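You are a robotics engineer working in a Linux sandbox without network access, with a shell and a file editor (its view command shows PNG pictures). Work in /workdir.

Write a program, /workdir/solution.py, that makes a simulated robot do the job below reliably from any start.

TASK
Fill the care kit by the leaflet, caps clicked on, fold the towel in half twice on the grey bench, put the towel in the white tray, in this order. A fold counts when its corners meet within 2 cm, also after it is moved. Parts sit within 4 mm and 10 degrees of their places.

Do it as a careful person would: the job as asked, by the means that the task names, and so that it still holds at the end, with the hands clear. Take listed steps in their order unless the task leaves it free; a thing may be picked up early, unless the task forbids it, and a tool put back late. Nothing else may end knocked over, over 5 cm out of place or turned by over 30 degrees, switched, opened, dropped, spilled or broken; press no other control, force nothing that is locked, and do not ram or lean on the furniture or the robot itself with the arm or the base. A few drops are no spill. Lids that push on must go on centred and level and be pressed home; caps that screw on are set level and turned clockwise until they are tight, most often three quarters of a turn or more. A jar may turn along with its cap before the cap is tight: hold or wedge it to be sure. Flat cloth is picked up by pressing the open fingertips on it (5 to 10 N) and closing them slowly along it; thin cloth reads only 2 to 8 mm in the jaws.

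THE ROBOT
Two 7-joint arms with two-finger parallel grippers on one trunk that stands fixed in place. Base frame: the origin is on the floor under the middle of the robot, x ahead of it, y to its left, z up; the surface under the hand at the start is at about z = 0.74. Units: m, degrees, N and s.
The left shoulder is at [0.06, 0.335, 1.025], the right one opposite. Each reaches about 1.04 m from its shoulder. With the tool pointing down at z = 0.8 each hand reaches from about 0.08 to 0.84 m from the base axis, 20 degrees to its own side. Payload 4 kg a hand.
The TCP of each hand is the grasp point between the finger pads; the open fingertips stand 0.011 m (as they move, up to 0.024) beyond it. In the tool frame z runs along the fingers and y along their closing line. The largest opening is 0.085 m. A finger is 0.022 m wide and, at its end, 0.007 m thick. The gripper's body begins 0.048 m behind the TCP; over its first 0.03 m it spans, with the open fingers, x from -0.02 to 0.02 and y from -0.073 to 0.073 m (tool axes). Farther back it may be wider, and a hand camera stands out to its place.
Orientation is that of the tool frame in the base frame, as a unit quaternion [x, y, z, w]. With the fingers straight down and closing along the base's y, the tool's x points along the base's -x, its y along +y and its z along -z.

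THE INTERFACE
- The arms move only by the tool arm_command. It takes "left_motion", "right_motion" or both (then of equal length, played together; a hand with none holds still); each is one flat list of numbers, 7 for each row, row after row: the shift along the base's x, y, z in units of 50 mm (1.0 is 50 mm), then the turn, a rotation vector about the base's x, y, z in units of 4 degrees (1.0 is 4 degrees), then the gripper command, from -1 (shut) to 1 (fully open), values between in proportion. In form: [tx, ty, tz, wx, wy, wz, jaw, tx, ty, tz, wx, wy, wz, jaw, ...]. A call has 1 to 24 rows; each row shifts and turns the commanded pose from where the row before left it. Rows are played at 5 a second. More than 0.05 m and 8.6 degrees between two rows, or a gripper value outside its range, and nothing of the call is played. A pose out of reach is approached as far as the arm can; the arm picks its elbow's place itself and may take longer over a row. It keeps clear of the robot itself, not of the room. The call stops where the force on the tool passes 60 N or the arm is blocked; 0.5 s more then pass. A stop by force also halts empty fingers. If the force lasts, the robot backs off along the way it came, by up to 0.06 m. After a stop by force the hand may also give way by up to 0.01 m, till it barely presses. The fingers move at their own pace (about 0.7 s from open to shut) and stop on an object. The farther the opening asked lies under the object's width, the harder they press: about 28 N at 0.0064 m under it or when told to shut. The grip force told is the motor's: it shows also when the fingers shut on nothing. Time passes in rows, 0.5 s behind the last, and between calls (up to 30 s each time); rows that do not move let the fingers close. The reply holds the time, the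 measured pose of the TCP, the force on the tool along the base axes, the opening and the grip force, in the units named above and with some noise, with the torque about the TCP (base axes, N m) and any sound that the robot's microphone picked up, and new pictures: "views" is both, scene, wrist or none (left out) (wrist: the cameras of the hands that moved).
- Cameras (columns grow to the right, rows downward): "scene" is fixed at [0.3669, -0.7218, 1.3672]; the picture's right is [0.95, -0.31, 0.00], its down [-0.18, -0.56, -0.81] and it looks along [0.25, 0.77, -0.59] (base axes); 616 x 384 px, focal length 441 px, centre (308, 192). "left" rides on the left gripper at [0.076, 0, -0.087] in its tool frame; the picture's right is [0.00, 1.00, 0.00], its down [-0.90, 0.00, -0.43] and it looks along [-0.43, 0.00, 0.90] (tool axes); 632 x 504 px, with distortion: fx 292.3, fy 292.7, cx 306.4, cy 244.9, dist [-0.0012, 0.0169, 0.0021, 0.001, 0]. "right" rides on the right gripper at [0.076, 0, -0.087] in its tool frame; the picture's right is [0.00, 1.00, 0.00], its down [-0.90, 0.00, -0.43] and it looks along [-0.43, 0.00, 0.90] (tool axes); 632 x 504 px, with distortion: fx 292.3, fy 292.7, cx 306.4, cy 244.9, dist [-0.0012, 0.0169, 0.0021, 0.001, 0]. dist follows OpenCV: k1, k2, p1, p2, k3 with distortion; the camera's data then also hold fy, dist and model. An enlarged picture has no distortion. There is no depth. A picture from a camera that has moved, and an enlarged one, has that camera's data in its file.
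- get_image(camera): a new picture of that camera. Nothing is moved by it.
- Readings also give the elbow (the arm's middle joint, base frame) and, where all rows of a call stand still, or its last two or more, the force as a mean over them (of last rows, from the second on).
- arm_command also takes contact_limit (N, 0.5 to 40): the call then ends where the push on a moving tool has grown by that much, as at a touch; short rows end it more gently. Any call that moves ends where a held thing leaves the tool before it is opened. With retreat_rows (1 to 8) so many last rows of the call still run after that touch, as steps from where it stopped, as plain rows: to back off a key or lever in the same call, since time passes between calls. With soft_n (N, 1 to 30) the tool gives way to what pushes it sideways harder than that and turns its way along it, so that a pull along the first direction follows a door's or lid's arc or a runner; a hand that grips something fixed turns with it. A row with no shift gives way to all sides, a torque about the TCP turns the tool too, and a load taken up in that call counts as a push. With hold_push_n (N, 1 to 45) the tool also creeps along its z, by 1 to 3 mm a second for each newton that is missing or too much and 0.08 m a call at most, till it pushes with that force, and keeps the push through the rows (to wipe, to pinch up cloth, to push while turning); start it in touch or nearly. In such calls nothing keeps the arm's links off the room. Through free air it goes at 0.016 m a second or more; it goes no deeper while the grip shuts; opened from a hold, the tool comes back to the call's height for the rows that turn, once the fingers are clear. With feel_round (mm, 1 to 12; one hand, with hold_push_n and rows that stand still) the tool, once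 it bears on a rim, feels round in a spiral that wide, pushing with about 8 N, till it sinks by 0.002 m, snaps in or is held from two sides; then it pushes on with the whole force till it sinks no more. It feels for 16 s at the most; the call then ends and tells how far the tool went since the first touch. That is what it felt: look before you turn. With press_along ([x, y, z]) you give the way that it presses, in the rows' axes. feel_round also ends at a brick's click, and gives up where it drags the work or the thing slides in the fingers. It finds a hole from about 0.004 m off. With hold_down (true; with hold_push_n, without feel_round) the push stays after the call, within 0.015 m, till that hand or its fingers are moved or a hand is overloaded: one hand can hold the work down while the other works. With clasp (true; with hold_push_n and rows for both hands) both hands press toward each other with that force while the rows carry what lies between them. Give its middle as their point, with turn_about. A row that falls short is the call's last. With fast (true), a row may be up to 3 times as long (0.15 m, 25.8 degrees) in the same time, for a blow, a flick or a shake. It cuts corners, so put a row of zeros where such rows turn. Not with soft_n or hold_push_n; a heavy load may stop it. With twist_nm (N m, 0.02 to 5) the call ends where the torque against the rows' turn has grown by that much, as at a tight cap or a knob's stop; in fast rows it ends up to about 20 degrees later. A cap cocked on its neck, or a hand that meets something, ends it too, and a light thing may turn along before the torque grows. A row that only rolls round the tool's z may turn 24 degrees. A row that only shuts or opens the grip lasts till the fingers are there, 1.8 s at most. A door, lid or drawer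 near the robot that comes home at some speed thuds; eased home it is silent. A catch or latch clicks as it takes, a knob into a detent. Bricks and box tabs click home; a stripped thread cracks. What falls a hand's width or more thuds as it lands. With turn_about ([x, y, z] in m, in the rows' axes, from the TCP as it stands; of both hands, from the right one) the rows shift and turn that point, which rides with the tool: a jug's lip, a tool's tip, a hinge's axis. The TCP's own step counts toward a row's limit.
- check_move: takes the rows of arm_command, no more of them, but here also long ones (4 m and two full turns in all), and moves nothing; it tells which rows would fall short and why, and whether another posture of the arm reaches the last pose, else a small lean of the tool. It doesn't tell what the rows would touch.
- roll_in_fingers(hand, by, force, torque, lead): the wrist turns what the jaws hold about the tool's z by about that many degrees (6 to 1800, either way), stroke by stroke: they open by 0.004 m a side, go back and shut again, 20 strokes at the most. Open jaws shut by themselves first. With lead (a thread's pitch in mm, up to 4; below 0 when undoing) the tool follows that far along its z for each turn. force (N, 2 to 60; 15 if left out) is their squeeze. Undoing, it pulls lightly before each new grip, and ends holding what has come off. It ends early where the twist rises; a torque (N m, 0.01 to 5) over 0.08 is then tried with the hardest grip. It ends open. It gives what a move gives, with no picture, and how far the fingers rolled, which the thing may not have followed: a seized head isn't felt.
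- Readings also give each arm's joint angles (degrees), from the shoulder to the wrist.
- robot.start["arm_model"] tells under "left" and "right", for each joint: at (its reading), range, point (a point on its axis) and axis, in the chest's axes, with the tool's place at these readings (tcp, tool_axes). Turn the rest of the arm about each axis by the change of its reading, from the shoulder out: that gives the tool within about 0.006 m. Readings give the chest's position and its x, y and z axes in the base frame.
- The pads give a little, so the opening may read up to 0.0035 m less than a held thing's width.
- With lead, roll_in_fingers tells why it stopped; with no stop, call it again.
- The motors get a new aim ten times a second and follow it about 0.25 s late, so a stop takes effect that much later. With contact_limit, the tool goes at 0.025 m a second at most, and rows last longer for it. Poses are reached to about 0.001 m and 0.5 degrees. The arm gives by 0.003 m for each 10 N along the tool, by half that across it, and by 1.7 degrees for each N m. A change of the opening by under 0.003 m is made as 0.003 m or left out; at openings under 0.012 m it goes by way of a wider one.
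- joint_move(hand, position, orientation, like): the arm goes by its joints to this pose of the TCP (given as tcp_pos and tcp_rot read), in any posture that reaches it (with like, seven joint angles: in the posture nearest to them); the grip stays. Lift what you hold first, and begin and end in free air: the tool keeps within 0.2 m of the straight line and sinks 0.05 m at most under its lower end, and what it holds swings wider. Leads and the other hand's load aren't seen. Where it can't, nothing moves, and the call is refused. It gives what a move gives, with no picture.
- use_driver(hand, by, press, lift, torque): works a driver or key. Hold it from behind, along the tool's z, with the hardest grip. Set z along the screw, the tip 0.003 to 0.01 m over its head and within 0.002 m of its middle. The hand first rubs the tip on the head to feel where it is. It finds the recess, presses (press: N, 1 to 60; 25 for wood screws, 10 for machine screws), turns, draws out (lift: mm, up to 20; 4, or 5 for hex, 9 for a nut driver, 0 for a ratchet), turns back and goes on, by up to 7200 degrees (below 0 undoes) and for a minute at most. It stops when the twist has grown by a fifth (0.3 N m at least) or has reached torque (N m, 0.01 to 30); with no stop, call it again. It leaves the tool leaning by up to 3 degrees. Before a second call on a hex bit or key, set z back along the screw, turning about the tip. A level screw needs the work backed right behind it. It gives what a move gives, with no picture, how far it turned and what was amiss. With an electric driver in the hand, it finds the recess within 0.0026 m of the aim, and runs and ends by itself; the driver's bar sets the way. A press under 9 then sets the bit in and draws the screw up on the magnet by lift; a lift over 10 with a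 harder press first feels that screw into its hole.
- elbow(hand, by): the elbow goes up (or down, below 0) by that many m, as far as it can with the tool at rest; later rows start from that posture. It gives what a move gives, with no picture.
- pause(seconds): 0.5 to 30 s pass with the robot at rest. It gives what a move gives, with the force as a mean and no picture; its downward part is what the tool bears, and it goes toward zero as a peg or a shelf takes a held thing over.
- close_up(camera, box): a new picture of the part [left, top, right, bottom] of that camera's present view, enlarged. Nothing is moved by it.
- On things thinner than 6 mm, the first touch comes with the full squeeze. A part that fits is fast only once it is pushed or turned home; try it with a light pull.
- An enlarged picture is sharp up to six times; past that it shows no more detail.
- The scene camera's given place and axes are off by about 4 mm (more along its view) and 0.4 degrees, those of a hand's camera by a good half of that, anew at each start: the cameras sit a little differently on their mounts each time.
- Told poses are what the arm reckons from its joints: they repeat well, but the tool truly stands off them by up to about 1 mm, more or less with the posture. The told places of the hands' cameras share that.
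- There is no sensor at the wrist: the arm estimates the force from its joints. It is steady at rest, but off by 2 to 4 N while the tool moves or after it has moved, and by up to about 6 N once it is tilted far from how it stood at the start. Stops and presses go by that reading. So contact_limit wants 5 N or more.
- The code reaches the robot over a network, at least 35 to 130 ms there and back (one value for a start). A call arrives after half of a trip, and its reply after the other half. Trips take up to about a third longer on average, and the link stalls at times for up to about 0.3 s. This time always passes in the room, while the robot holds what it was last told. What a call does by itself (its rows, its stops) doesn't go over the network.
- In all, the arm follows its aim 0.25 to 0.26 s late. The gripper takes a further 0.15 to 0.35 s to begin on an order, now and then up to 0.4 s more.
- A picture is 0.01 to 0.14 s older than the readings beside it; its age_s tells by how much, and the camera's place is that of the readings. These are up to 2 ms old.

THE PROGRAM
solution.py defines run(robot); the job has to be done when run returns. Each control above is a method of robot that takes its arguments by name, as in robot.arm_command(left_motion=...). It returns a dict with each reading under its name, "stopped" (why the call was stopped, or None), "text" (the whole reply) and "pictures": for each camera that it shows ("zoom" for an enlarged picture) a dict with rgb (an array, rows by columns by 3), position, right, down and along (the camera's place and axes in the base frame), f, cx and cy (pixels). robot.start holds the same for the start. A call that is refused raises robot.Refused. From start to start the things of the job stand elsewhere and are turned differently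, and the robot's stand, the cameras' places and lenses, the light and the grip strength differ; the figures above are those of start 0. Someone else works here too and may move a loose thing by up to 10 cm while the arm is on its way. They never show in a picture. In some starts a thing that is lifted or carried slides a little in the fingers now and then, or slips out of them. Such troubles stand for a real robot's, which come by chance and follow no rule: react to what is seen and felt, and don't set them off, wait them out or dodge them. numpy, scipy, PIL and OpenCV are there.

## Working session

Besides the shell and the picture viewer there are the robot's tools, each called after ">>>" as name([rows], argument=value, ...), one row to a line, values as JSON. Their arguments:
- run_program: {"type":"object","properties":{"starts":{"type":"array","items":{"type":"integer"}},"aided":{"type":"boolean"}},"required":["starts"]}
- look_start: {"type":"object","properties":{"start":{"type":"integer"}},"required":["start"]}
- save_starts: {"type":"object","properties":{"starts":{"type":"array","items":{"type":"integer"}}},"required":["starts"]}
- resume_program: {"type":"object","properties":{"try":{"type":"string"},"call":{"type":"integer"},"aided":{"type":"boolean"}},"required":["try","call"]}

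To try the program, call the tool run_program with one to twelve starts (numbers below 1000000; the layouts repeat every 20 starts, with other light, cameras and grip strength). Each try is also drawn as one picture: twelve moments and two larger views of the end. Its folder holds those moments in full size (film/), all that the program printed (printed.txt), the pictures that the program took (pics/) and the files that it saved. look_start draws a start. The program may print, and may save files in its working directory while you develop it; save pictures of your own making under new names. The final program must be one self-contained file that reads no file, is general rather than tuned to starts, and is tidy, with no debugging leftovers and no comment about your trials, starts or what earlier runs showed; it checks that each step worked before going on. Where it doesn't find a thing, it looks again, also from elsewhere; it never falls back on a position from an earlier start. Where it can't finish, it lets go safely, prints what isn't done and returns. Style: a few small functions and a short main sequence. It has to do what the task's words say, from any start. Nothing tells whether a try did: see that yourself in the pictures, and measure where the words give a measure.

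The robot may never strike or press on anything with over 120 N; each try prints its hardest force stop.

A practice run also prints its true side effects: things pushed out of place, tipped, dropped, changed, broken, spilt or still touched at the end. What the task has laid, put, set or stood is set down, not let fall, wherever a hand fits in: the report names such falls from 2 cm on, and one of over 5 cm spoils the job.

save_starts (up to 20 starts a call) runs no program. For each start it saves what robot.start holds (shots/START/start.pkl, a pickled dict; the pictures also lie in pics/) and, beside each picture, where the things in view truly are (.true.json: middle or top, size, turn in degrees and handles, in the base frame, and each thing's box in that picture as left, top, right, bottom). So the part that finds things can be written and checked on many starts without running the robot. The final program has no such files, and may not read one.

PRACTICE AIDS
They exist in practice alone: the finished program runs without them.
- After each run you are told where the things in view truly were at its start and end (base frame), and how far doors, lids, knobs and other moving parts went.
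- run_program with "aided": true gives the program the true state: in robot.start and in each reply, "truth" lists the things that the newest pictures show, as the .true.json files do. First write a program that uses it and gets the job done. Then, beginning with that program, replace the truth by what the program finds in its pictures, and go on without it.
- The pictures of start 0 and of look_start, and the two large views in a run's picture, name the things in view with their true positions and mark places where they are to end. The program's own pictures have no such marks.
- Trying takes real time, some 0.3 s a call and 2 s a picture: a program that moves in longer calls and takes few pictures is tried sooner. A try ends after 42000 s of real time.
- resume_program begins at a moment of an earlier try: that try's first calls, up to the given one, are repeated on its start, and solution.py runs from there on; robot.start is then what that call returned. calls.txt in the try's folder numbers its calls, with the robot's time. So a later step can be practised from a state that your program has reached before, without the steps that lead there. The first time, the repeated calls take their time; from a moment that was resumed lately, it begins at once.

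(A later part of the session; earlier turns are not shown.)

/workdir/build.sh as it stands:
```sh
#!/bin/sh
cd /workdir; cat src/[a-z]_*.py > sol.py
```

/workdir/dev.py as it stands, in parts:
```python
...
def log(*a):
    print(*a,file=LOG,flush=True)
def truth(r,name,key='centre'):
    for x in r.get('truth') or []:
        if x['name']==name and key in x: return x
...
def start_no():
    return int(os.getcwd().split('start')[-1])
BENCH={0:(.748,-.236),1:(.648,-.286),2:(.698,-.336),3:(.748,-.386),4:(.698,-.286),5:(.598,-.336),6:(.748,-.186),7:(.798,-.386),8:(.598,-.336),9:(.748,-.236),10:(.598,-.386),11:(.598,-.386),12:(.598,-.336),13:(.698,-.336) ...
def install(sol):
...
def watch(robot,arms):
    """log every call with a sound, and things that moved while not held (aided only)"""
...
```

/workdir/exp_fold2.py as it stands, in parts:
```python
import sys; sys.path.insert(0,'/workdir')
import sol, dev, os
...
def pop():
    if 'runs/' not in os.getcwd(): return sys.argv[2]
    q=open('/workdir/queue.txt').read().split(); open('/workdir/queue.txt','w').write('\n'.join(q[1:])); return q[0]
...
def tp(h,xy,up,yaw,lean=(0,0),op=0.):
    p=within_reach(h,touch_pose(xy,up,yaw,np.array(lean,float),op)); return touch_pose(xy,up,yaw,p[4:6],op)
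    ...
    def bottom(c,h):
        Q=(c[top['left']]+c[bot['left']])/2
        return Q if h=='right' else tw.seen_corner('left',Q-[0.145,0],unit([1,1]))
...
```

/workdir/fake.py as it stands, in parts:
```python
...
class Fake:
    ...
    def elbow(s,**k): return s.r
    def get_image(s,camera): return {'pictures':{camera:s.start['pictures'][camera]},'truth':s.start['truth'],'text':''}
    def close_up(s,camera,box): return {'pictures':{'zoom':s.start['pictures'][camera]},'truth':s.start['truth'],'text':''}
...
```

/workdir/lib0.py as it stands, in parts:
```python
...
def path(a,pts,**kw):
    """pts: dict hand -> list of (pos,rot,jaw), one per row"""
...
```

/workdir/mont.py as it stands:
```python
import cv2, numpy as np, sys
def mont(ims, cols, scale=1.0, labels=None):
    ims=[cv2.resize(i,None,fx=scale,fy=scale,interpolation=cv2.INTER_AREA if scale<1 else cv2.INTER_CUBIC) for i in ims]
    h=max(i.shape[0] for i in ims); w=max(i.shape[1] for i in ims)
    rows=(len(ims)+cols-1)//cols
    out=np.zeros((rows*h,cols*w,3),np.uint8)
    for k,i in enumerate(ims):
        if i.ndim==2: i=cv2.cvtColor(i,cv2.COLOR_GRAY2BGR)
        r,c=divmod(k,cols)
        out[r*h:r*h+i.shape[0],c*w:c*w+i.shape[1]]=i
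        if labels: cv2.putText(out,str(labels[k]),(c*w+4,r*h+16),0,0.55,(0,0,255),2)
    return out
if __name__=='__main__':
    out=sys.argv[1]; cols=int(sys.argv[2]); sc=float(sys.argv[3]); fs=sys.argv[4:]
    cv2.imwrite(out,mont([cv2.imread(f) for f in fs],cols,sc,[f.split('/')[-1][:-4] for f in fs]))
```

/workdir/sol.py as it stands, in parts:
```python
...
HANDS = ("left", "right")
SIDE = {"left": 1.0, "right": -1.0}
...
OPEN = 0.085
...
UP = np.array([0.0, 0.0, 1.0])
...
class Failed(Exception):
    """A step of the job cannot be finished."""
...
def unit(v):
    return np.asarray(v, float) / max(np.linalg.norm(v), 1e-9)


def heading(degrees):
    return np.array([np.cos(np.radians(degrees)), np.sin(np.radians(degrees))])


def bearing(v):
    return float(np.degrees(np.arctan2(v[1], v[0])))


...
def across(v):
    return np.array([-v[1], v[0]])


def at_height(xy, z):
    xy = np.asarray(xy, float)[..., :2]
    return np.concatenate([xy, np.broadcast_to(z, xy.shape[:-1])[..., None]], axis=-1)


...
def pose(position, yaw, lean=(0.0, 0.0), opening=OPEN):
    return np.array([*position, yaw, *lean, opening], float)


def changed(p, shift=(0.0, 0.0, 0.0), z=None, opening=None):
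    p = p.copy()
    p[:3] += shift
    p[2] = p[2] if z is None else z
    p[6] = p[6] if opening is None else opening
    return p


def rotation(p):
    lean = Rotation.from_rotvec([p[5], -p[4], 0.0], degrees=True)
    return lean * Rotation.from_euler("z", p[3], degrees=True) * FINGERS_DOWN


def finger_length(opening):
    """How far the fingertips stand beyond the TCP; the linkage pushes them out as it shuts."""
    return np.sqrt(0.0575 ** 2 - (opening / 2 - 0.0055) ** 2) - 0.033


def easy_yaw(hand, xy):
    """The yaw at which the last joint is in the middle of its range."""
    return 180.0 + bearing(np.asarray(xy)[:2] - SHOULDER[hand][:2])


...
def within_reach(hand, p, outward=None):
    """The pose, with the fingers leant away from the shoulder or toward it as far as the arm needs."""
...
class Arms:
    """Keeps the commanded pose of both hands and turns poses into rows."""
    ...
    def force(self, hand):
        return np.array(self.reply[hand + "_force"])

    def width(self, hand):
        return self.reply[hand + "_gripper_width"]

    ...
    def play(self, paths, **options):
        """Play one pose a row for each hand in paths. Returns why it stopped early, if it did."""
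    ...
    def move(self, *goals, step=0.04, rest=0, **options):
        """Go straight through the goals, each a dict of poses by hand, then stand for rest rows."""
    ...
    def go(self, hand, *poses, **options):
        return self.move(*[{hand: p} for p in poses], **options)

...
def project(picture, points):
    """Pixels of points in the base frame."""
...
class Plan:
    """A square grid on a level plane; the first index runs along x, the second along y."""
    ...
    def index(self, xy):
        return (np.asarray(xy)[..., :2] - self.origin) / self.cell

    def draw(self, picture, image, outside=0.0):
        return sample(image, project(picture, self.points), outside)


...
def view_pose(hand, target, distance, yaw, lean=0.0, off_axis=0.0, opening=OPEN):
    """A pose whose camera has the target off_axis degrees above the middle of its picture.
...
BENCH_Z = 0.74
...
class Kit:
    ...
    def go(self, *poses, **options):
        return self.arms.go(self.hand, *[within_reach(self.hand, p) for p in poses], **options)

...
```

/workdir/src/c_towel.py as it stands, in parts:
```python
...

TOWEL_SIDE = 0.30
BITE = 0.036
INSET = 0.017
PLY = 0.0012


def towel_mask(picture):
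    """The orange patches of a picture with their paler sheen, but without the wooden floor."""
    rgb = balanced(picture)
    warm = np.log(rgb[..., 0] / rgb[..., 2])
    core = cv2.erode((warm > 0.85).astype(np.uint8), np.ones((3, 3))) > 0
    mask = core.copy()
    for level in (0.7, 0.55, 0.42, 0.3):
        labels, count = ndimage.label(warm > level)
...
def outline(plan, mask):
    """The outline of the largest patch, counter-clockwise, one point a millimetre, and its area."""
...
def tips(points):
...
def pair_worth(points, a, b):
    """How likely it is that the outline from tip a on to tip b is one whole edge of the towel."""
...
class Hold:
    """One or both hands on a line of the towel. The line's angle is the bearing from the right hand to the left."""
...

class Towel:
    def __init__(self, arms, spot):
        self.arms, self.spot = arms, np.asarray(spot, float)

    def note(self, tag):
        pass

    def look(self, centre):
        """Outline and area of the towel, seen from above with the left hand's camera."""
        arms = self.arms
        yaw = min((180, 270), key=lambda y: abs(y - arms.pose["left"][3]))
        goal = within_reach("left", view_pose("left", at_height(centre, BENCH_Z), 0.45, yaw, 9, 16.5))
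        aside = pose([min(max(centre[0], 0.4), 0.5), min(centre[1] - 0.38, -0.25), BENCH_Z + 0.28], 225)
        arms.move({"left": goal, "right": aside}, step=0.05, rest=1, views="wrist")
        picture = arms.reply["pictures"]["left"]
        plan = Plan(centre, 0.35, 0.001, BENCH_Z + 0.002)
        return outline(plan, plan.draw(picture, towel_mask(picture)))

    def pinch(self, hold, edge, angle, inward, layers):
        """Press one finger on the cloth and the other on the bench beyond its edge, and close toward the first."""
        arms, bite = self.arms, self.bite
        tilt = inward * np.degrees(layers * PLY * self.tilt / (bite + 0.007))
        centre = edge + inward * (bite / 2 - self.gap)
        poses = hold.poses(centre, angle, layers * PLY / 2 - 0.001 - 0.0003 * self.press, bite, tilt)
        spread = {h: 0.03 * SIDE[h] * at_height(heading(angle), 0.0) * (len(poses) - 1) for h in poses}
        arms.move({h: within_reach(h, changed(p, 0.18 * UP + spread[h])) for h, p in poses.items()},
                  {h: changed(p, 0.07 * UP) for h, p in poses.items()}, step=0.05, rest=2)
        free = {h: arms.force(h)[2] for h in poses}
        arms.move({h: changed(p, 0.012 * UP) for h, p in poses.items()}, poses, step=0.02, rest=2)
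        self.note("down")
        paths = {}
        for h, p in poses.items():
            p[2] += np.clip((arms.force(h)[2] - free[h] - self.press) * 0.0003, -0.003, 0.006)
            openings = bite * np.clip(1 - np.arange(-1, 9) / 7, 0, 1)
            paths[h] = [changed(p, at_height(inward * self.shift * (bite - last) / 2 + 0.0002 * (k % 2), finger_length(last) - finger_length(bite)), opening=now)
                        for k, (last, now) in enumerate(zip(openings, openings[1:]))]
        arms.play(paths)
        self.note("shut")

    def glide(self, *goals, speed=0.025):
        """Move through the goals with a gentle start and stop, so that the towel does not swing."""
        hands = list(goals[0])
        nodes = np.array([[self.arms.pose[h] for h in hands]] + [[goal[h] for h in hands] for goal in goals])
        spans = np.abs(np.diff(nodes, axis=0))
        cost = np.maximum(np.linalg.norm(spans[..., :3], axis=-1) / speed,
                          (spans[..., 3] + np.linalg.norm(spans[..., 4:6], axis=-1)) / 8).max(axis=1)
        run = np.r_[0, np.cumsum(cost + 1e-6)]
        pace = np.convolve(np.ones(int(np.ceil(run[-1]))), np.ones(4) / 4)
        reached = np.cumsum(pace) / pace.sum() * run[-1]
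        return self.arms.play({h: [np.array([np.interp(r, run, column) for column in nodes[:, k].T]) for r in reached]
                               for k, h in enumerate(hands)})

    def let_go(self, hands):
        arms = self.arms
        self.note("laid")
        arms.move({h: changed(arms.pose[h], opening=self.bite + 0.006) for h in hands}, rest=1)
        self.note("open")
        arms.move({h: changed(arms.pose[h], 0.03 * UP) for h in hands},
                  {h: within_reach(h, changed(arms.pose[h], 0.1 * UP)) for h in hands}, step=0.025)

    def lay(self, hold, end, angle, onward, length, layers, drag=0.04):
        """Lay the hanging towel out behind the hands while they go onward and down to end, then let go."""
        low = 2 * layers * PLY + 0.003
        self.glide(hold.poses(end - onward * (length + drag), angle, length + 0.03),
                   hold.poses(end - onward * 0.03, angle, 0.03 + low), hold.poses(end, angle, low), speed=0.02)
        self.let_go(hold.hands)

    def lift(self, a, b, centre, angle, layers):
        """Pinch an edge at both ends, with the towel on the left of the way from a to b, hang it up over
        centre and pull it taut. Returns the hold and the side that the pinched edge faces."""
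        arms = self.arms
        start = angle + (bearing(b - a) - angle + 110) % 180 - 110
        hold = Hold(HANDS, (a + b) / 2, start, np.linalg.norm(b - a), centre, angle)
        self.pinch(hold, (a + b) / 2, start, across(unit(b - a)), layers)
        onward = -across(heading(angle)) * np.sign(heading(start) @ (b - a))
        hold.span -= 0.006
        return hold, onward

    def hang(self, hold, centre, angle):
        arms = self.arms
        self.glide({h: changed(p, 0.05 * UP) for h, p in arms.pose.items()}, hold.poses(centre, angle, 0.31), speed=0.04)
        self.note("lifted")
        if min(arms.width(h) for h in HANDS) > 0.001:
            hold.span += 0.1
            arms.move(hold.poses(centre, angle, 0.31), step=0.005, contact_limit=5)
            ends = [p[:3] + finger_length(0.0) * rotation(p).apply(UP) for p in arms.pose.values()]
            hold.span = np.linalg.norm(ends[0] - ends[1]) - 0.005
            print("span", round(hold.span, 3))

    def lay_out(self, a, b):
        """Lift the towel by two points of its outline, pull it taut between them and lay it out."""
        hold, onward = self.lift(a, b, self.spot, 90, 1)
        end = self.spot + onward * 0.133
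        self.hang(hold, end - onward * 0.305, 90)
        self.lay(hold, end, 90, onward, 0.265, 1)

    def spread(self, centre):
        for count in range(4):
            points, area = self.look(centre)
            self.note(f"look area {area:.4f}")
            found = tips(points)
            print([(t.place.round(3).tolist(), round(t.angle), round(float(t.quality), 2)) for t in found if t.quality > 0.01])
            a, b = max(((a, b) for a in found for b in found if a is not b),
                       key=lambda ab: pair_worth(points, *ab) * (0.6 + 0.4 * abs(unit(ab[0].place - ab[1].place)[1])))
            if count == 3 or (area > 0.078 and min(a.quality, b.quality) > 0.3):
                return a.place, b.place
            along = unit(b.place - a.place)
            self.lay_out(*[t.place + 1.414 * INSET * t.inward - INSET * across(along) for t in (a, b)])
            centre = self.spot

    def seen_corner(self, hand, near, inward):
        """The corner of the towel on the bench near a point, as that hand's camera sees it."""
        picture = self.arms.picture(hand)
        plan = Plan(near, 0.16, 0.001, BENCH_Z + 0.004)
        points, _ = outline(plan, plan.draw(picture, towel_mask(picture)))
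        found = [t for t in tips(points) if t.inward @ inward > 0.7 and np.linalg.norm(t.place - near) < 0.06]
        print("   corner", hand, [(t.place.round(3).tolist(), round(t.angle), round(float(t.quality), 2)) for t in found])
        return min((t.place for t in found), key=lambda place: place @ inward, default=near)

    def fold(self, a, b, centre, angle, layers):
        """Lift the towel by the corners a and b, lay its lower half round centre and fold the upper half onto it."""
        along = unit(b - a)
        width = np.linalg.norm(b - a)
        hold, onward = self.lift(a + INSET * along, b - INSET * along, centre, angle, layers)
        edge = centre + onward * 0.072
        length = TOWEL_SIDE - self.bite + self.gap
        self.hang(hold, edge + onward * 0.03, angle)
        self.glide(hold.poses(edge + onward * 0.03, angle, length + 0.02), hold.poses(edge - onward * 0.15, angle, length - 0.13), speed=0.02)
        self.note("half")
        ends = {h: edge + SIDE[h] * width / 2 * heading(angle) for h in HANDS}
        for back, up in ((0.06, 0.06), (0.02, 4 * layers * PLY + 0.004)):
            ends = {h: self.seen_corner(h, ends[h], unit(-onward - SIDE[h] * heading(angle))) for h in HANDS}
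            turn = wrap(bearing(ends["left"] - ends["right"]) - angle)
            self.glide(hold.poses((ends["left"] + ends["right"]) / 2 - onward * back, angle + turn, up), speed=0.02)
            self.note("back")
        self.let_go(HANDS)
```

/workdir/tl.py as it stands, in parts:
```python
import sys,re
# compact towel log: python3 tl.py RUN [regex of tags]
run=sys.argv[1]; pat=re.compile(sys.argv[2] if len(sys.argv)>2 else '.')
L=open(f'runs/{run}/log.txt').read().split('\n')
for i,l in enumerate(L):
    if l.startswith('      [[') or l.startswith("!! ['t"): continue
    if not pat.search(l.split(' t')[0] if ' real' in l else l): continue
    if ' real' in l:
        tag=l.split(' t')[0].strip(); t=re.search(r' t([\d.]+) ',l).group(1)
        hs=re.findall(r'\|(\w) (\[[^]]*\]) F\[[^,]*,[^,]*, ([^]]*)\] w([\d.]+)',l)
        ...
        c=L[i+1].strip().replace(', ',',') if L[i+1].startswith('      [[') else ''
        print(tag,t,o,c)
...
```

```bash
cd /workdir; cat > exp_rel.py <<'EOF'
import sys; sys.path.insert(0,'/workdir')
from exp_fold2 import *
def zoom(robot,pt,half=45):
    cam=pickle.load(open('/workdir/shots/8/start.pkl','rb'))['pictures']['scene']
    u,v=project(cam,pt); robot.close_up(camera='scene',box=[int(u-half*1.3),int(v-half*.8),int(u+half*1.3),int(v+half*.8)])
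import pickle
def run(robot):
  try:
    arms=Arms(robot); dev.watch(robot,arms); tw=Towel(arms,[0.39,0.11]); v=pop(); dev.log(v); X=np.array([1.,0])
    up,lean,wide,back=[float(a) for a in v.split(',')]
    for h in HANDS: arms.pose[h][6]=0.
    tipxy={h:(arms.pose[h][:3]+finger_length(0.)*rotation(arms.pose[h]).apply(UP))[:2] for h in HANDS}
    arms.move({h:tp(h,tipxy[h],up/1000,arms.pose[h][3],(lean,0)) for h in HANDS},step=0.01,rest=2,views='wrist'); tw.note('held')
    pt=at_height(tipxy['right'],0.755); zoom(robot,pt)
    arms.move({h:changed(arms.pose[h],[-back/1000,0,0],opening=wide/1000) for h in HANDS},rest=2); tw.note('open')
    zoom(robot,pt)
    arms.move({h:changed(arms.pose[h],0.05*UP) for h in HANDS},step=0.025,views='wrist'); tw.note('off')
    zoom(robot,pt)
  except robot.Refused as e: dev.log('REFUSED',e)
EOF
cp exp_rel.py solution.py; printf '20,0,60,0\n8,25,60,0\n' > queue.txt; python3 fake.py 8 20,0,60,0 | tail -3 | cut -c1-200
```

```text
off        t9.6 real0 stop=None |l [0.375, -0.028, 0.834] F[0.0, 0.0, 0.0] w60.0 |r [0.412, -0.48, 0.834] F[0.0, 0.0, 0.0] w60.0
      [[505, -5, 4], [477, 84, 1], [321, 21, 2], [375, -54, 1]] 0.29 0.84
calls 4 t 9.600000000000001
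```

>>> resume_program(try="019_start8", call=35, aided=true)

```text
start 8: the program ran to its end; ended at 96 s after 6 calls; force stops 0; side effects: none; picture: runs/032_start8/film.png
truly, at the start (base frame, m): white tray middle [0.346, -0.428, 0.751], turned -10.0 degrees; lens mist bottle middle [0.406, -0.434, 0.781], turned -10.0 degrees; black dust blower middle [0.293, -0.417, 0.79], turned -10.0 degrees; anti-fog dropper middle [0.277, -0.475, 0.774], turned -10.0 degrees; seal grease pot middle [0.336, -0.485, 0.761], turned -10.0 degrees; purple lens brush middle [0.395, -0.495, 0.773], turned -10.0 degrees; yellow swab tube middle [0.353, -0.425, 0.775], turned -10.0 degrees; blue mist cap middle [0.261, -0.529, 0.756], turned -10.0 degrees; green dropper cap middle [0.393, -0.552, 0.754], turned -10.0 degrees; orange grease lid middle [0.308, -0.537, 0.749], turned -10.0 degrees; purple brush cap middle [0.354, -0.545, 0.757], turned -10.0 degrees; towel middle [0.402, 0.022, 0.769], its own corners [[0.505, -0.005, 0.744], [0.477, 0.084, 0.741], [0.321, 0.021, 0.742], [0.375, -0.054, 0.741]], 29% lying open; grey bench top [0.598, -0.336, 0.74], turned 90.0 degrees; white tray top [0.336, -0.482, 0.744], turned -10.0 degrees; care kit leaflet middle [0.722, -0.206, 0.873], turned -85.0 degrees
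truly, at the end (base frame, m): white tray middle [0.346, -0.428, 0.751], turned -10.0 degrees; lens mist bottle middle [0.406, -0.434, 0.781], turned -10.0 degrees; black dust blower middle [0.293, -0.417, 0.79], turned -10.0 degrees; anti-fog dropper middle [0.277, -0.475, 0.774], turned -10.0 degrees; seal grease pot middle [0.336, -0.485, 0.761], turned -10.0 degrees; purple lens brush middle [0.395, -0.495, 0.773], turned -10.0 degrees; yellow swab tube middle [0.353, -0.425, 0.775], turned -10.0 degrees; blue mist cap middle [0.261, -0.529, 0.756], turned -10.0 degrees; green dropper cap middle [0.393, -0.552, 0.754], turned -10.0 degrees; orange grease lid middle [0.308, -0.537, 0.749], turned -10.0 degrees; purple brush cap middle [0.354, -0.545, 0.757], turned -10.0 degrees; towel middle [0.486, 0.1, 0.743], its own corners [[0.557, 0.255, 0.748], [0.555, 0.249, 0.747], [0.553, -0.048, 0.752], [0.543, -0.043, 0.743]], 52% lying open; grey bench top [0.598, -0.336, 0.74], turned 90.0 degrees; white tray top [0.336, -0.482, 0.744], turned -10.0 degrees; care kit leaflet middle [0.722, -0.206, 0.873], turned -85.0 degrees
```

>>> resume_program(try="019_start8", call=35, aided=true)

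```text
start 8: the program ran to its end; ended at 97 s after 6 calls; force stops 0; side effects: none; picture: runs/033_start8/film.png
truly, at the start (base frame, m): white tray middle [0.346, -0.428, 0.751], turned -10.0 degrees; lens mist bottle middle [0.406, -0.434, 0.781], turned -10.0 degrees; black dust blower middle [0.293, -0.417, 0.79], turned -10.0 degrees; anti-fog dropper middle [0.277, -0.475, 0.774], turned -10.0 degrees; seal grease pot middle [0.336, -0.485, 0.761], turned -10.0 degrees; purple lens brush middle [0.395, -0.495, 0.773], turned -10.0 degrees; yellow swab tube middle [0.353, -0.425, 0.775], turned -10.0 degrees; blue mist cap middle [0.261, -0.529, 0.756], turned -10.0 degrees; green dropper cap middle [0.393, -0.552, 0.754], turned -10.0 degrees; orange grease lid middle [0.308, -0.537, 0.749], turned -10.0 degrees; purple brush cap middle [0.354, -0.545, 0.757], turned -10.0 degrees; towel middle [0.402, 0.022, 0.769], its own corners [[0.505, -0.005, 0.744], [0.477, 0.084, 0.741], [0.321, 0.021, 0.742], [0.375, -0.054, 0.741]], 29% lying open; grey bench top [0.598, -0.336, 0.74], turned 90.0 degrees; white tray top [0.336, -0.482, 0.744], turned -10.0 degrees; care kit leaflet middle [0.722, -0.206, 0.873], turned -85.0 degrees
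truly, at the end (base frame, m): white tray middle [0.346, -0.428, 0.751], turned -10.0 degrees; lens mist bottle middle [0.406, -0.434, 0.781], turned -10.0 degrees; black dust blower middle [0.293, -0.417, 0.79], turned -10.0 degrees; anti-fog dropper middle [0.277, -0.475, 0.774], turned -10.0 degrees; seal grease pot middle [0.336, -0.485, 0.761], turned -10.0 degrees; purple lens brush middle [0.395, -0.495, 0.773], turned -10.0 degrees; yellow swab tube middle [0.353, -0.425, 0.775], turned -10.0 degrees; blue mist cap middle [0.261, -0.529, 0.756], turned -10.0 degrees; green dropper cap middle [0.393, -0.552, 0.754], turned -10.0 degrees; orange grease lid middle [0.308, -0.537, 0.749], turned -10.0 degrees; purple brush cap middle [0.354, -0.545, 0.757], turned -10.0 degrees; towel middle [0.472, 0.099, 0.743], its own corners [[0.535, 0.259, 0.749], [0.536, 0.249, 0.752], [0.539, -0.048, 0.753], [0.53, -0.041, 0.743]], 52% lying open; grey bench top [0.598, -0.336, 0.74], turned 90.0 degrees; white tray top [0.336, -0.482, 0.744], turned -10.0 degrees; care kit leaflet middle [0.722, -0.206, 0.873], turned -85.0 degrees
```

```bash
cd /workdir; for r in 032 033; do python3 tl.py ${r}_start8 | cut -c1-200; done; ls runs/032_start8/pics | grep png; python3 mont.py viz/a.png 3 0.75 $(ls runs/032_start8/pics/*zoom*.png runs/033_start8/pics/*zoom*.png); python3 mont.py viz/b.png 2 0.9 $(ls runs/032_start8/pics/*{left,right}.png | grep -v 000_ | sort | tail -4)
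```

```text
20,0,60,0
held 92.2 l(532,227,44) F1 w1.9 r(526,-26,45) F0 w2.7 [[540,258,32],[549,250,13],[550,-48,14],[526,-42,20]] 0.5 0.775
open 94.4  [[557,255,8],[555,249,7],[553,-48,12],[543,-43,3]] 0.52 0.756
off 95.6 l(531,227,94) F-0 w59.9 r(525,-26,95) F1 w59.7 [[557,255,8],[555,249,7],[553,-48,12],[543,-43,3]] 0.52 0.756
8,25,60,0
held 92.9 l(521,227,34) F-1 w1.9 r(516,-27,34) F0 w2.7 [[530,259,26],[550,249,14],[552,-48,14],[526,-42,12]] 0.51 0.766
open 95.3  [[531,260,11],[534,249,13],[539,-49,13],[530,-41,3]] 0.52 0.755
off 96.7 l(521,227,83) F0 w59.9 r(516,-27,83) F-0 w59.7 [[535,259,9],[536,249,12],[539,-48,13],[530,-41,3]] 0.52 0.755
050_left.png
050_right.png
051_zoom.png
053_zoom.png
054_left.png
054_right.png
055_zoom.png
```

View /workdir/viz/a.png

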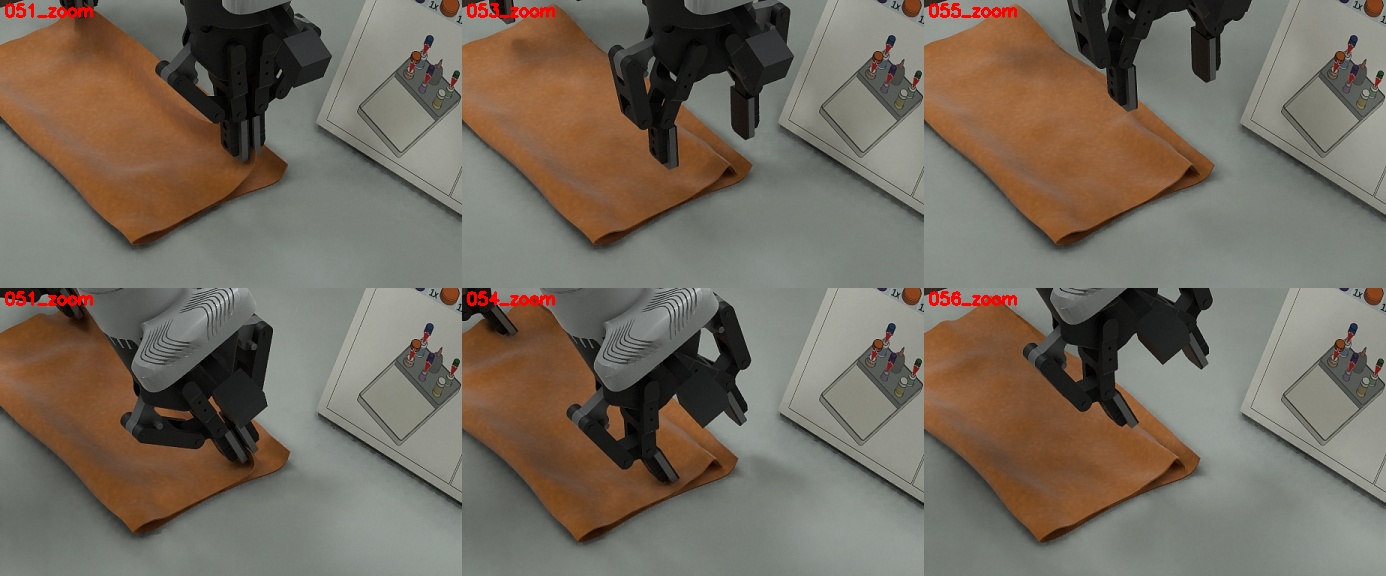

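View /workdir/viz/b.png

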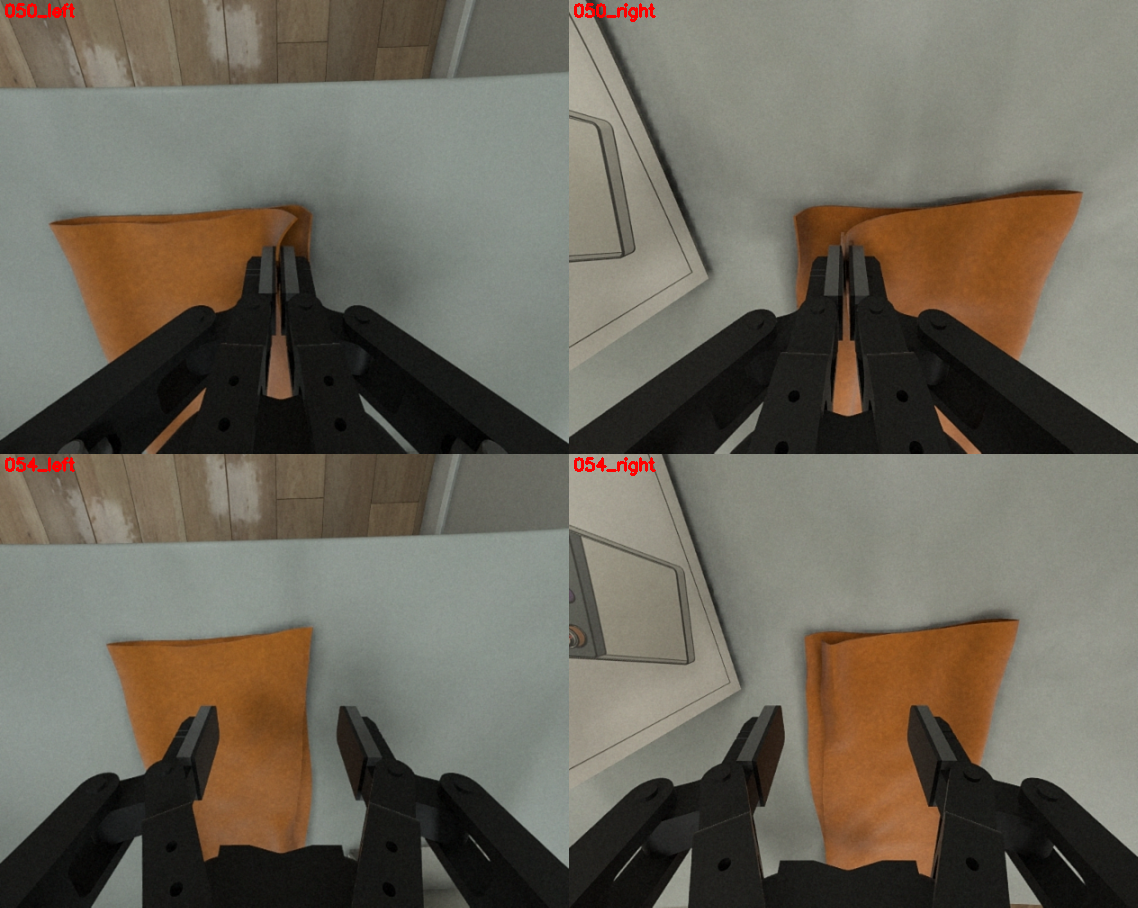

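```bash
cd /workdir
cp src/c_towel.py old_c_towel2.py
python3 - <<'EOF'
s=open('/workdir/src/c_towel.py').read()
head=s[:s.index('class Towel:')]
head=head.replace('''TOWEL_SIDE = 0.30
BITE = 0.036
INSET = 0.017
PLY = 0.0012
''','''TOWEL_SIDE = 0.30
PLY = 0.0012
INSET = 0.018
PRESS = 9.0
GAP = 0.003
BITE = {1: 0.044, 2: 0.066, 4: OPEN}
LANDING = {1: 0.022, 2: 0.032}
DROP = {1: 0.018, 2: 0.022, 4: 0.010}


class Spoilt(Exception):
    """The towel is not held or does not lie as it should."""
''')
body='''class Towel:
    def __init__(self, arms, spot):
        self.arms, self.spot = arms, np.asarray(spot, float)

    def note(self, tag):
        pass

    def look(self, centre):
        """Outline and area of the towel, seen from above with the left hand's camera."""
        arms = self.arms
        yaw = min((180, 270), key=lambda y: abs(y - arms.pose["left"][3]))
        goal = within_reach("left", view_pose("left", at_height(centre, BENCH_Z), 0.45, yaw, 9, 16.5))
        aside = pose([min(max(centre[0], 0.4), 0.5), min(centre[1] - 0.38, -0.25), BENCH_Z + 0.28], 225)
        arms.move({"left": goal, "right": aside}, step=0.05, rest=1, views="wrist")
        picture = arms.reply["pictures"]["left"]
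        plan = Plan(centre, 0.35, 0.001, BENCH_Z + 0.004)
        return outline(plan, plan.draw(picture, towel_mask(picture)))

    def seen_corner(self, hand, near, inward, reach=0.06):
        """The outermost corner of the outline near a point in that hand's newest picture, or None."""
        picture = self.arms.reply["pictures"][hand]
        plan = Plan(near, 0.16, 0.001, BENCH_Z + 0.007)
        points, _ = outline(plan, plan.draw(picture, towel_mask(picture)))
        found = [t for t in tips(points) if t.inward @ inward > 0.7 and np.linalg.norm(t.place - near) < reach]
        print("   corner", hand, [((t.place * 1000).round().tolist(), round(t.angle), round(float(t.quality), 2)) for t in found])
        return min(found, key=lambda t: t.place @ inward, default=None)

    def hover(self, hold, centre, angle, bite):
        poses = hold.poses(centre, angle, 0.1, bite)
        apart = {h: 0.03 * SIDE[h] * at_height(heading(angle), 0.0) * (len(poses) - 1) for h in poses}
        self.arms.move({h: within_reach(h, changed(p, 0.08 * UP + apart[h])) for h, p in poses.items()}, poses,
                       step=0.05, rest=2, views="wrist")

    def pinch(self, hold, centre, angle, inward, layers):
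        """Press the open fingertips down at centre and shut them. The finger on the inward side,
        which stands on the cloth, keeps its place; the other one sweeps the edge toward it."""
        arms, bite = self.arms, BITE[layers]
        thickness = layers * PLY * np.linalg.norm(inward)
        poses = hold.poses(centre, angle, thickness / 2 - 0.001 - 0.0003 * PRESS, bite, inward * np.degrees(thickness / (bite + 0.007)))
        arms.move({h: changed(p, 0.04 * UP) for h, p in poses.items()}, rest=2)
        free = {h: arms.force(h)[2] for h in poses}
        arms.move({h: changed(p, 0.012 * UP) for h, p in poses.items()}, poses, step=0.02, rest=2)
        self.note("down")
        steps = int(bite / 0.007) + 1
        openings = bite * np.clip(1 - np.arange(-1, steps + 2) / steps, 0, 1)
        paths = {}
        for h, p in poses.items():
            p[2] += np.clip((arms.force(h)[2] - free[h] - PRESS) * 0.0003, -0.003, 0.006)
            sway = 0.0006 * rotation(p).apply([1.0, 0.0, 0.0])
            paths[h] = [changed(p, at_height(inward * (bite - last) / 2, finger_length(last) - finger_length(bite)) + sway * (k % 2), opening=now)
                        for k, (last, now) in enumerate(zip(openings, openings[1:]))]
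        if arms.play(paths):
            arms.move({h: path[-1] for h, path in paths.items()}, rest=2)
        self.note("shut")

    def glide(self, *goals, speed=0.02, rest=0, **options):
        """Move through the goals with a gentle start and stop, so that the towel does not swing."""
        hands = list(goals[0])
        nodes = np.array([[self.arms.pose[h] for h in hands]] + [[goal[h] for h in hands] for goal in goals])
        spans = np.abs(np.diff(nodes, axis=0))
        cost = np.maximum(np.linalg.norm(spans[..., :3], axis=-1) / speed,
                          (spans[..., 3] + np.linalg.norm(spans[..., 4:6], axis=-1)) / 8).max(axis=1)
        run = np.r_[0, np.cumsum(cost + 1e-6)]
        pace = np.r_[np.convolve(np.ones(int(np.ceil(run[-1]))), np.ones(4) / 4), np.zeros(rest)]
        reached = np.cumsum(pace) / pace.sum() * run[-1]
        return self.arms.play({h: [np.array([np.interp(r, run, column) for column in nodes[:, k].T]) for r in reached]
                               for k, h in enumerate(hands)}, **options)

    def carry(self, *goals, **options):
        """Glide with the towel in every hand that moves."""
        why = self.glide(*goals, **options)
        if why or min(self.arms.width(h) for h in goals[0]) < 0.0008:
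            raise Spoilt(why or "the towel is not in the fingers")

    def let_go(self, hands, opening):
        arms = self.arms
        self.note("laid")
        arms.move({h: changed(arms.pose[h], opening=min(opening, OPEN)) for h in hands}, rest=1)
        arms.move({h: changed(arms.pose[h], 0.03 * UP) for h in hands},
                  {h: within_reach(h, changed(arms.pose[h], 0.08 * UP)) for h in hands}, step=0.025, rest=1, views="wrist")
        self.note("open")

    def put_down(self):
        """Lay whatever the hands still hold down at the work spot."""
        arms = self.arms
        held = [h for h in HANDS if arms.pose[h][6] == 0.0 and arms.width(h) > 0.0008]
        arms.move({h: arms.pose[h] if h in held else within_reach(h, changed(arms.pose[h], (0.0, 0.1 * SIDE[h], 0.06), opening=0.05))
                   for h in HANDS}, rest=1)
        if held:
            middle = np.mean([arms.pose[h][:3] for h in held], axis=0)
            shift = at_height(self.spot + 0.12 * unit(self.spot - middle[:2]), BENCH_Z + 0.045) - middle
            self.glide({h: within_reach(h, changed(arms.pose[h], shift)) for h in held})
            self.let_go(held, 0.06)

    def hang(self, hold, centre, angle):
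        """Lift the pinched towel over centre and pull it taut between the hands."""
        arms = self.arms
        hold.span -= 0.006
        self.carry({h: changed(p, 0.05 * UP) for h, p in arms.pose.items()}, hold.poses(centre, angle, 0.30), speed=0.04)
        self.note("lifted")
        hold.span += 0.1
        arms.move(hold.poses(centre, angle, 0.30), step=0.005, contact_limit=5)
        ends = [p[:3] + finger_length(0.0) * rotation(p).apply(UP) for p in arms.pose.values()]
        hold.span = np.linalg.norm(ends[0] - ends[1]) - 0.005
        print("span", round(hold.span, 3))

    def line_up(self, a, b, angle):
        """For an edge that has the towel on the left of the way from a to b: its ends by hand, and
        the way that it will face once the line from the right hand to the left is turned to angle."""
        start = angle + (bearing(b - a) - angle + 110) % 180 - 110
        sign = np.sign(heading(start) @ (b - a))
        return dict(zip(HANDS, (b, a) if sign > 0 else (a, b))), start, sign

    def lay_out(self, a, b):
        """Lift the towel by two points of its outline, pull it taut between them and lay it out."""
        _, start, sign = self.line_up(a, b, 90)
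        inward, onward = sign * across(heading(start)), -sign * across(heading(90))
        centre = (a + b) / 2 + inward * (BITE[1] / 2 - GAP)
        hold = Hold(HANDS, centre, start, np.linalg.norm(b - a), self.spot, 90)
        self.hover(hold, centre, start, BITE[1])
        self.pinch(hold, centre, start, inward, 1)
        end = self.spot + onward * 0.13
        self.hang(hold, end - onward * 0.305, 90)
        self.carry(hold.poses(end - onward * 0.305, 90, 0.29), hold.poses(end - onward * 0.03, 90, 0.04), hold.poses(end, 90, 0.012))
        self.let_go(HANDS, 0.06)
        return onward

    def spread(self, centre):
        """Lay the towel out till it lies open. Returns the corners of the edge that trailed."""
        onward = np.zeros(2)
        for count in range(8):
            points, area = self.look(centre)
            self.note(f"look area {area:.4f}")
            found = tips(points)
            print([((t.place * 1000).round().tolist(), round(t.angle), round(float(t.quality), 2)) for t in found if t.quality > 0.01])

            def worth(pair):
                along = unit(pair[1].place - pair[0].place)
                return pair_worth(points, *pair) * (0.6 + 0.4 * abs(along[1])) * (1 + 0.4 * across(along) @ onward)

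            a, b = max(((a, b) for a in found for b in found if a is not b), key=worth)
            along = unit(b.place - a.place)
            if area > 0.078 and min(a.quality, b.quality) > 0.3 and across(along) @ onward > 0.8:
                return a.place, b.place
            try:
                onward = self.lay_out(*[t.place + 1.414 * INSET * t.inward - INSET * across(along) for t in (a, b)])
            except Spoilt as trouble:
                print(trouble)
                self.put_down()
                onward = np.zeros(2)
            centre = self.spot
        raise Failed("the towel could not be spread out")

    def take_edge(self, a, b, centre, angle, layers):
        """Pinch an edge at its two corners. Returns the hold and the way that the edge will face."""
        ends, start, sign = self.line_up(a, b, angle)
        hold = Hold(HANDS, (a + b) / 2, start, np.linalg.norm(b - a) - 2 * INSET, centre, angle)
        inward = sign * across(heading(start))
        self.hover(hold, (a + b) / 2 + inward * (BITE[layers] / 2 - GAP), start, BITE[layers])
        for h in HANDS:
            tip = self.seen_corner(h, ends[h], unit(inward - SIDE[h] * heading(start)), 0.02)
            ends[h] = ends[h] if tip is None else tip.place
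        line = ends["left"] - ends["right"]
        start += wrap(bearing(line) - start)
        hold.span, inward = np.linalg.norm(line) - 2 * INSET, sign * across(heading(start))
        self.pinch(hold, (ends["left"] + ends["right"]) / 2 + inward * (BITE[layers] / 2 - GAP), start, inward, layers)
        return hold, -sign * across(heading(angle))

    def fold(self, a, b, centre, angle, layers):
        """Lift the towel by the corners a and b, lay its lower half round centre and fold the upper half onto it."""
        hold, onward = self.take_edge(a, b, centre, angle, layers)
        length = TOWEL_SIDE - BITE[layers] + GAP
        radius = (length - LANDING[layers] + 0.01) / 2
        edge = centre + onward * 0.072
        self.hang(hold, edge + onward * 0.05, angle)
        self.carry(hold.poses(edge + onward * 0.05, angle, length + 0.02), hold.poses(edge - onward * 0.05, angle, length - 0.03),
                   hold.poses(edge - onward * 0.17, angle, radius), rest=1, views="wrist")
        self.note("half")
        ends = {h: edge + SIDE[h] * (hold.span / 2 + INSET) * heading(angle) for h in HANDS}
        taut = hold.span
        for turns in ((90, 70, 50), (30, 10)):
            for h in HANDS:
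                tip = self.seen_corner(h, ends[h], unit(-onward - SIDE[h] * heading(angle)))
                ends[h] = ends[h] if tip is None else tip.place
            line = ends["left"] - ends["right"]
            hold.span = np.clip(np.linalg.norm(line) - 2 * INSET, taut - 0.02, taut)
            goal = (ends["left"] + ends["right"]) / 2 - onward * LANDING[layers]
            self.carry(*[hold.poses(goal - onward * radius * (1 - heading(turn)[0]), angle + wrap(bearing(line) - angle),
                                    max(radius * heading(turn)[1], DROP[layers]) if turn > 10 else DROP[layers]) for turn in turns],
                       rest=1, views="wrist")
            self.note("back")
        self.let_go(HANDS, BITE[layers] + 0.016)
        return ends, onward
'''
open('/workdir/src/c_towel.py','w').write(head+body)
EOF
./build.sh
cat > exp_towel3.py <<'EOF'
import sys; sys.path.insert(0,'/workdir')
import sol, dev, json
from sol import *
dev.install(sol)
def quad(tw,centre,tag):
    pts,area=tw.look(centre); tw.note(tag+f' area {area:.4f}')
    box=cv2.boxPoints(cv2.minAreaRect((pts*1000).astype(np.float32))).astype(float)/1000
    c=np.array([pts[np.argmax(pts@np.sign(b-box.mean(axis=0)))] for b in box])
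    c=c[np.argsort([(bearing(p-c.mean(axis=0))+180)%360 for p in c])]   # near-right, far-right, far-left, near-left
    dev.log('quad',(c*1000).round().tolist()); return c
def inspect(tw,hand,corner,out,tag):
    arms=tw.arms
    for turn,lean in((0,18),(0,-20)):
        yaw=bearing(-out)+turn; e=easy_yaw(hand,corner); yaw=e+wrap(yaw-e)
        if abs(yaw-e)>150: yaw=e+np.sign(yaw-e)*150
        p=within_reach(hand,view_pose(hand,at_height(corner-out*0.015,BENCH_Z+0.005),0.2,yaw,-lean,14))
        arms.go(hand,p,step=0.05,rest=1,views='wrist'); pic=arms.reply['pictures'][hand]
        u,v=project(pic,at_height(corner-out*0.015,BENCH_Z+0.005)); arms.picture(hand,[max(u-100,0),max(v-80,0),u+100,v+80]); dev.snap(arms,tag,hand,corner,out)
def run(robot):
    arms=Arms(robot); s=dev.start_no(); dev.watch(robot,arms); dev.count_pics(robot)
    bx,by=dev.BENCH[s%20]
    tw=Towel(arms,[bx-0.396+0.19,by+0.6425-0.19]); centre=dev.truth(robot.start,'towel')['centre'][:2]
    for cycle in range(2):
      try:
        dev.log('CYCLE',cycle)
        a,b=tw.spread(centre); centre=tw.spot
        mid=np.array([np.clip(0.48,tw.spot[0]-0.03,tw.spot[0]+0.06),tw.spot[1]])
        ends,on=tw.fold(a,b,mid,90,1)
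        for h in HANDS: inspect(tw,h,ends[h],unit(on+[0,SIDE[h]]),'f1')
        c=quad(tw,mid,'FOLD1')
        mid2=np.array([mid[0],max(0,mid[1]-0.09)])
        ends,on2=tw.fold(c[0],c[1],mid2,0,2)
        c=quad(tw,mid2,'FOLD2')
        out=unit(on+on2); P=c[np.argmax(c@out)]
        arms.go('left',pose([0.42,0.45,1.05],180),step=0.05)
        inspect(tw,'right',P,out,'f2')
        ang=bearing(out); hold=Hold(['right'],P,ang,0.,P,ang)
        tw.hover(hold,P-out*0.028,ang,OPEN)
        tip=tw.seen_corner('right',P,-out,0.02); P=P if tip is None else tip.place
        tw.pinch(hold,P-out*0.028,ang,np.zeros(2),4)
        tw.carry(hold.poses(P-out*0.04,ang,0.05),hold.poses(P-out*0.2,ang,0.24),speed=0.025); tw.note('carried')
        robot.get_image(camera='scene')
        tw.carry(hold.poses(P-out*0.23,ang,0.2),hold.poses(P-out*0.06,ang,0.04),hold.poses(P-out*0.028,ang,DROP[4]))
        tw.let_go(['right'],0.06)
        inspect(tw,'right',P,out,'end')
        quad(tw,mid2,'END'); centre=mid2
      except Spoilt as e: dev.log('SPOILT',e); tw.put_down()
      except Failed as e: dev.log('FAILED',e); return
      except robot.Refused as e: dev.log('REFUSED',e); return
EOF
cat >> dev.py <<'EOF'

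PICS={}
def count_pics(robot):
    """keep the newest truth, so that pictures can be paired with it"""
    for name in('arm_command','get_image','close_up'):
        def wrap(f):
            def g(**k):
                r=f(**k)
                if r.get('pictures'): PICS.update(r['pictures']); PICS['truth']=truth(r,'towel') or PICS.get('truth')
                return r
            return g
        setattr(robot,name,wrap(getattr(robot,name)))
def snap(arms,tag,hand,corner,out):
    import pickle
    n=len(glob.glob('snap_*.pkl'))
    pickle.dump(dict(tag=tag,hand=hand,corner=corner,out=out,wide=PICS[hand],zoom=PICS['zoom'],truth=truth(arms.reply,'towel')),open(f'snap_{n:02d}.pkl','wb'))
EOF
cp exp_towel3.py solution.py; sed -i 's/if area > 0.078 and/if area > 0.078 and/' sol.py; python3 - <<'EOF'
import sys,os,runpy; sys.path.insert(0,'/workdir')
import sol,fake,numpy as np
os.makedirs('/tmp/fake_start8',exist_ok=True); os.chdir('/tmp/fake_start8')
f=fake.Fake(8)
sp=sol.Towel.spread
def spread(self,c):
    self.lay_out(np.array([.5,0.]),np.array([.5,.2])); return np.array([.55,-.03]),np.array([.55,.26])
sol.Towel.spread=spread
sol.Towel.look=lambda self,c:(np.array([[.4,-.04],[.55,-.04],[.55,.26],[.4,.26]]),.04)
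g=runpy.run_path('/workdir/solution.py'); import dev; dev.LOG=open('/dev/null','w'); g['run'](f); print(f.n,f.r['t'])
EOF
```

```text
103 241.1000000000001
```

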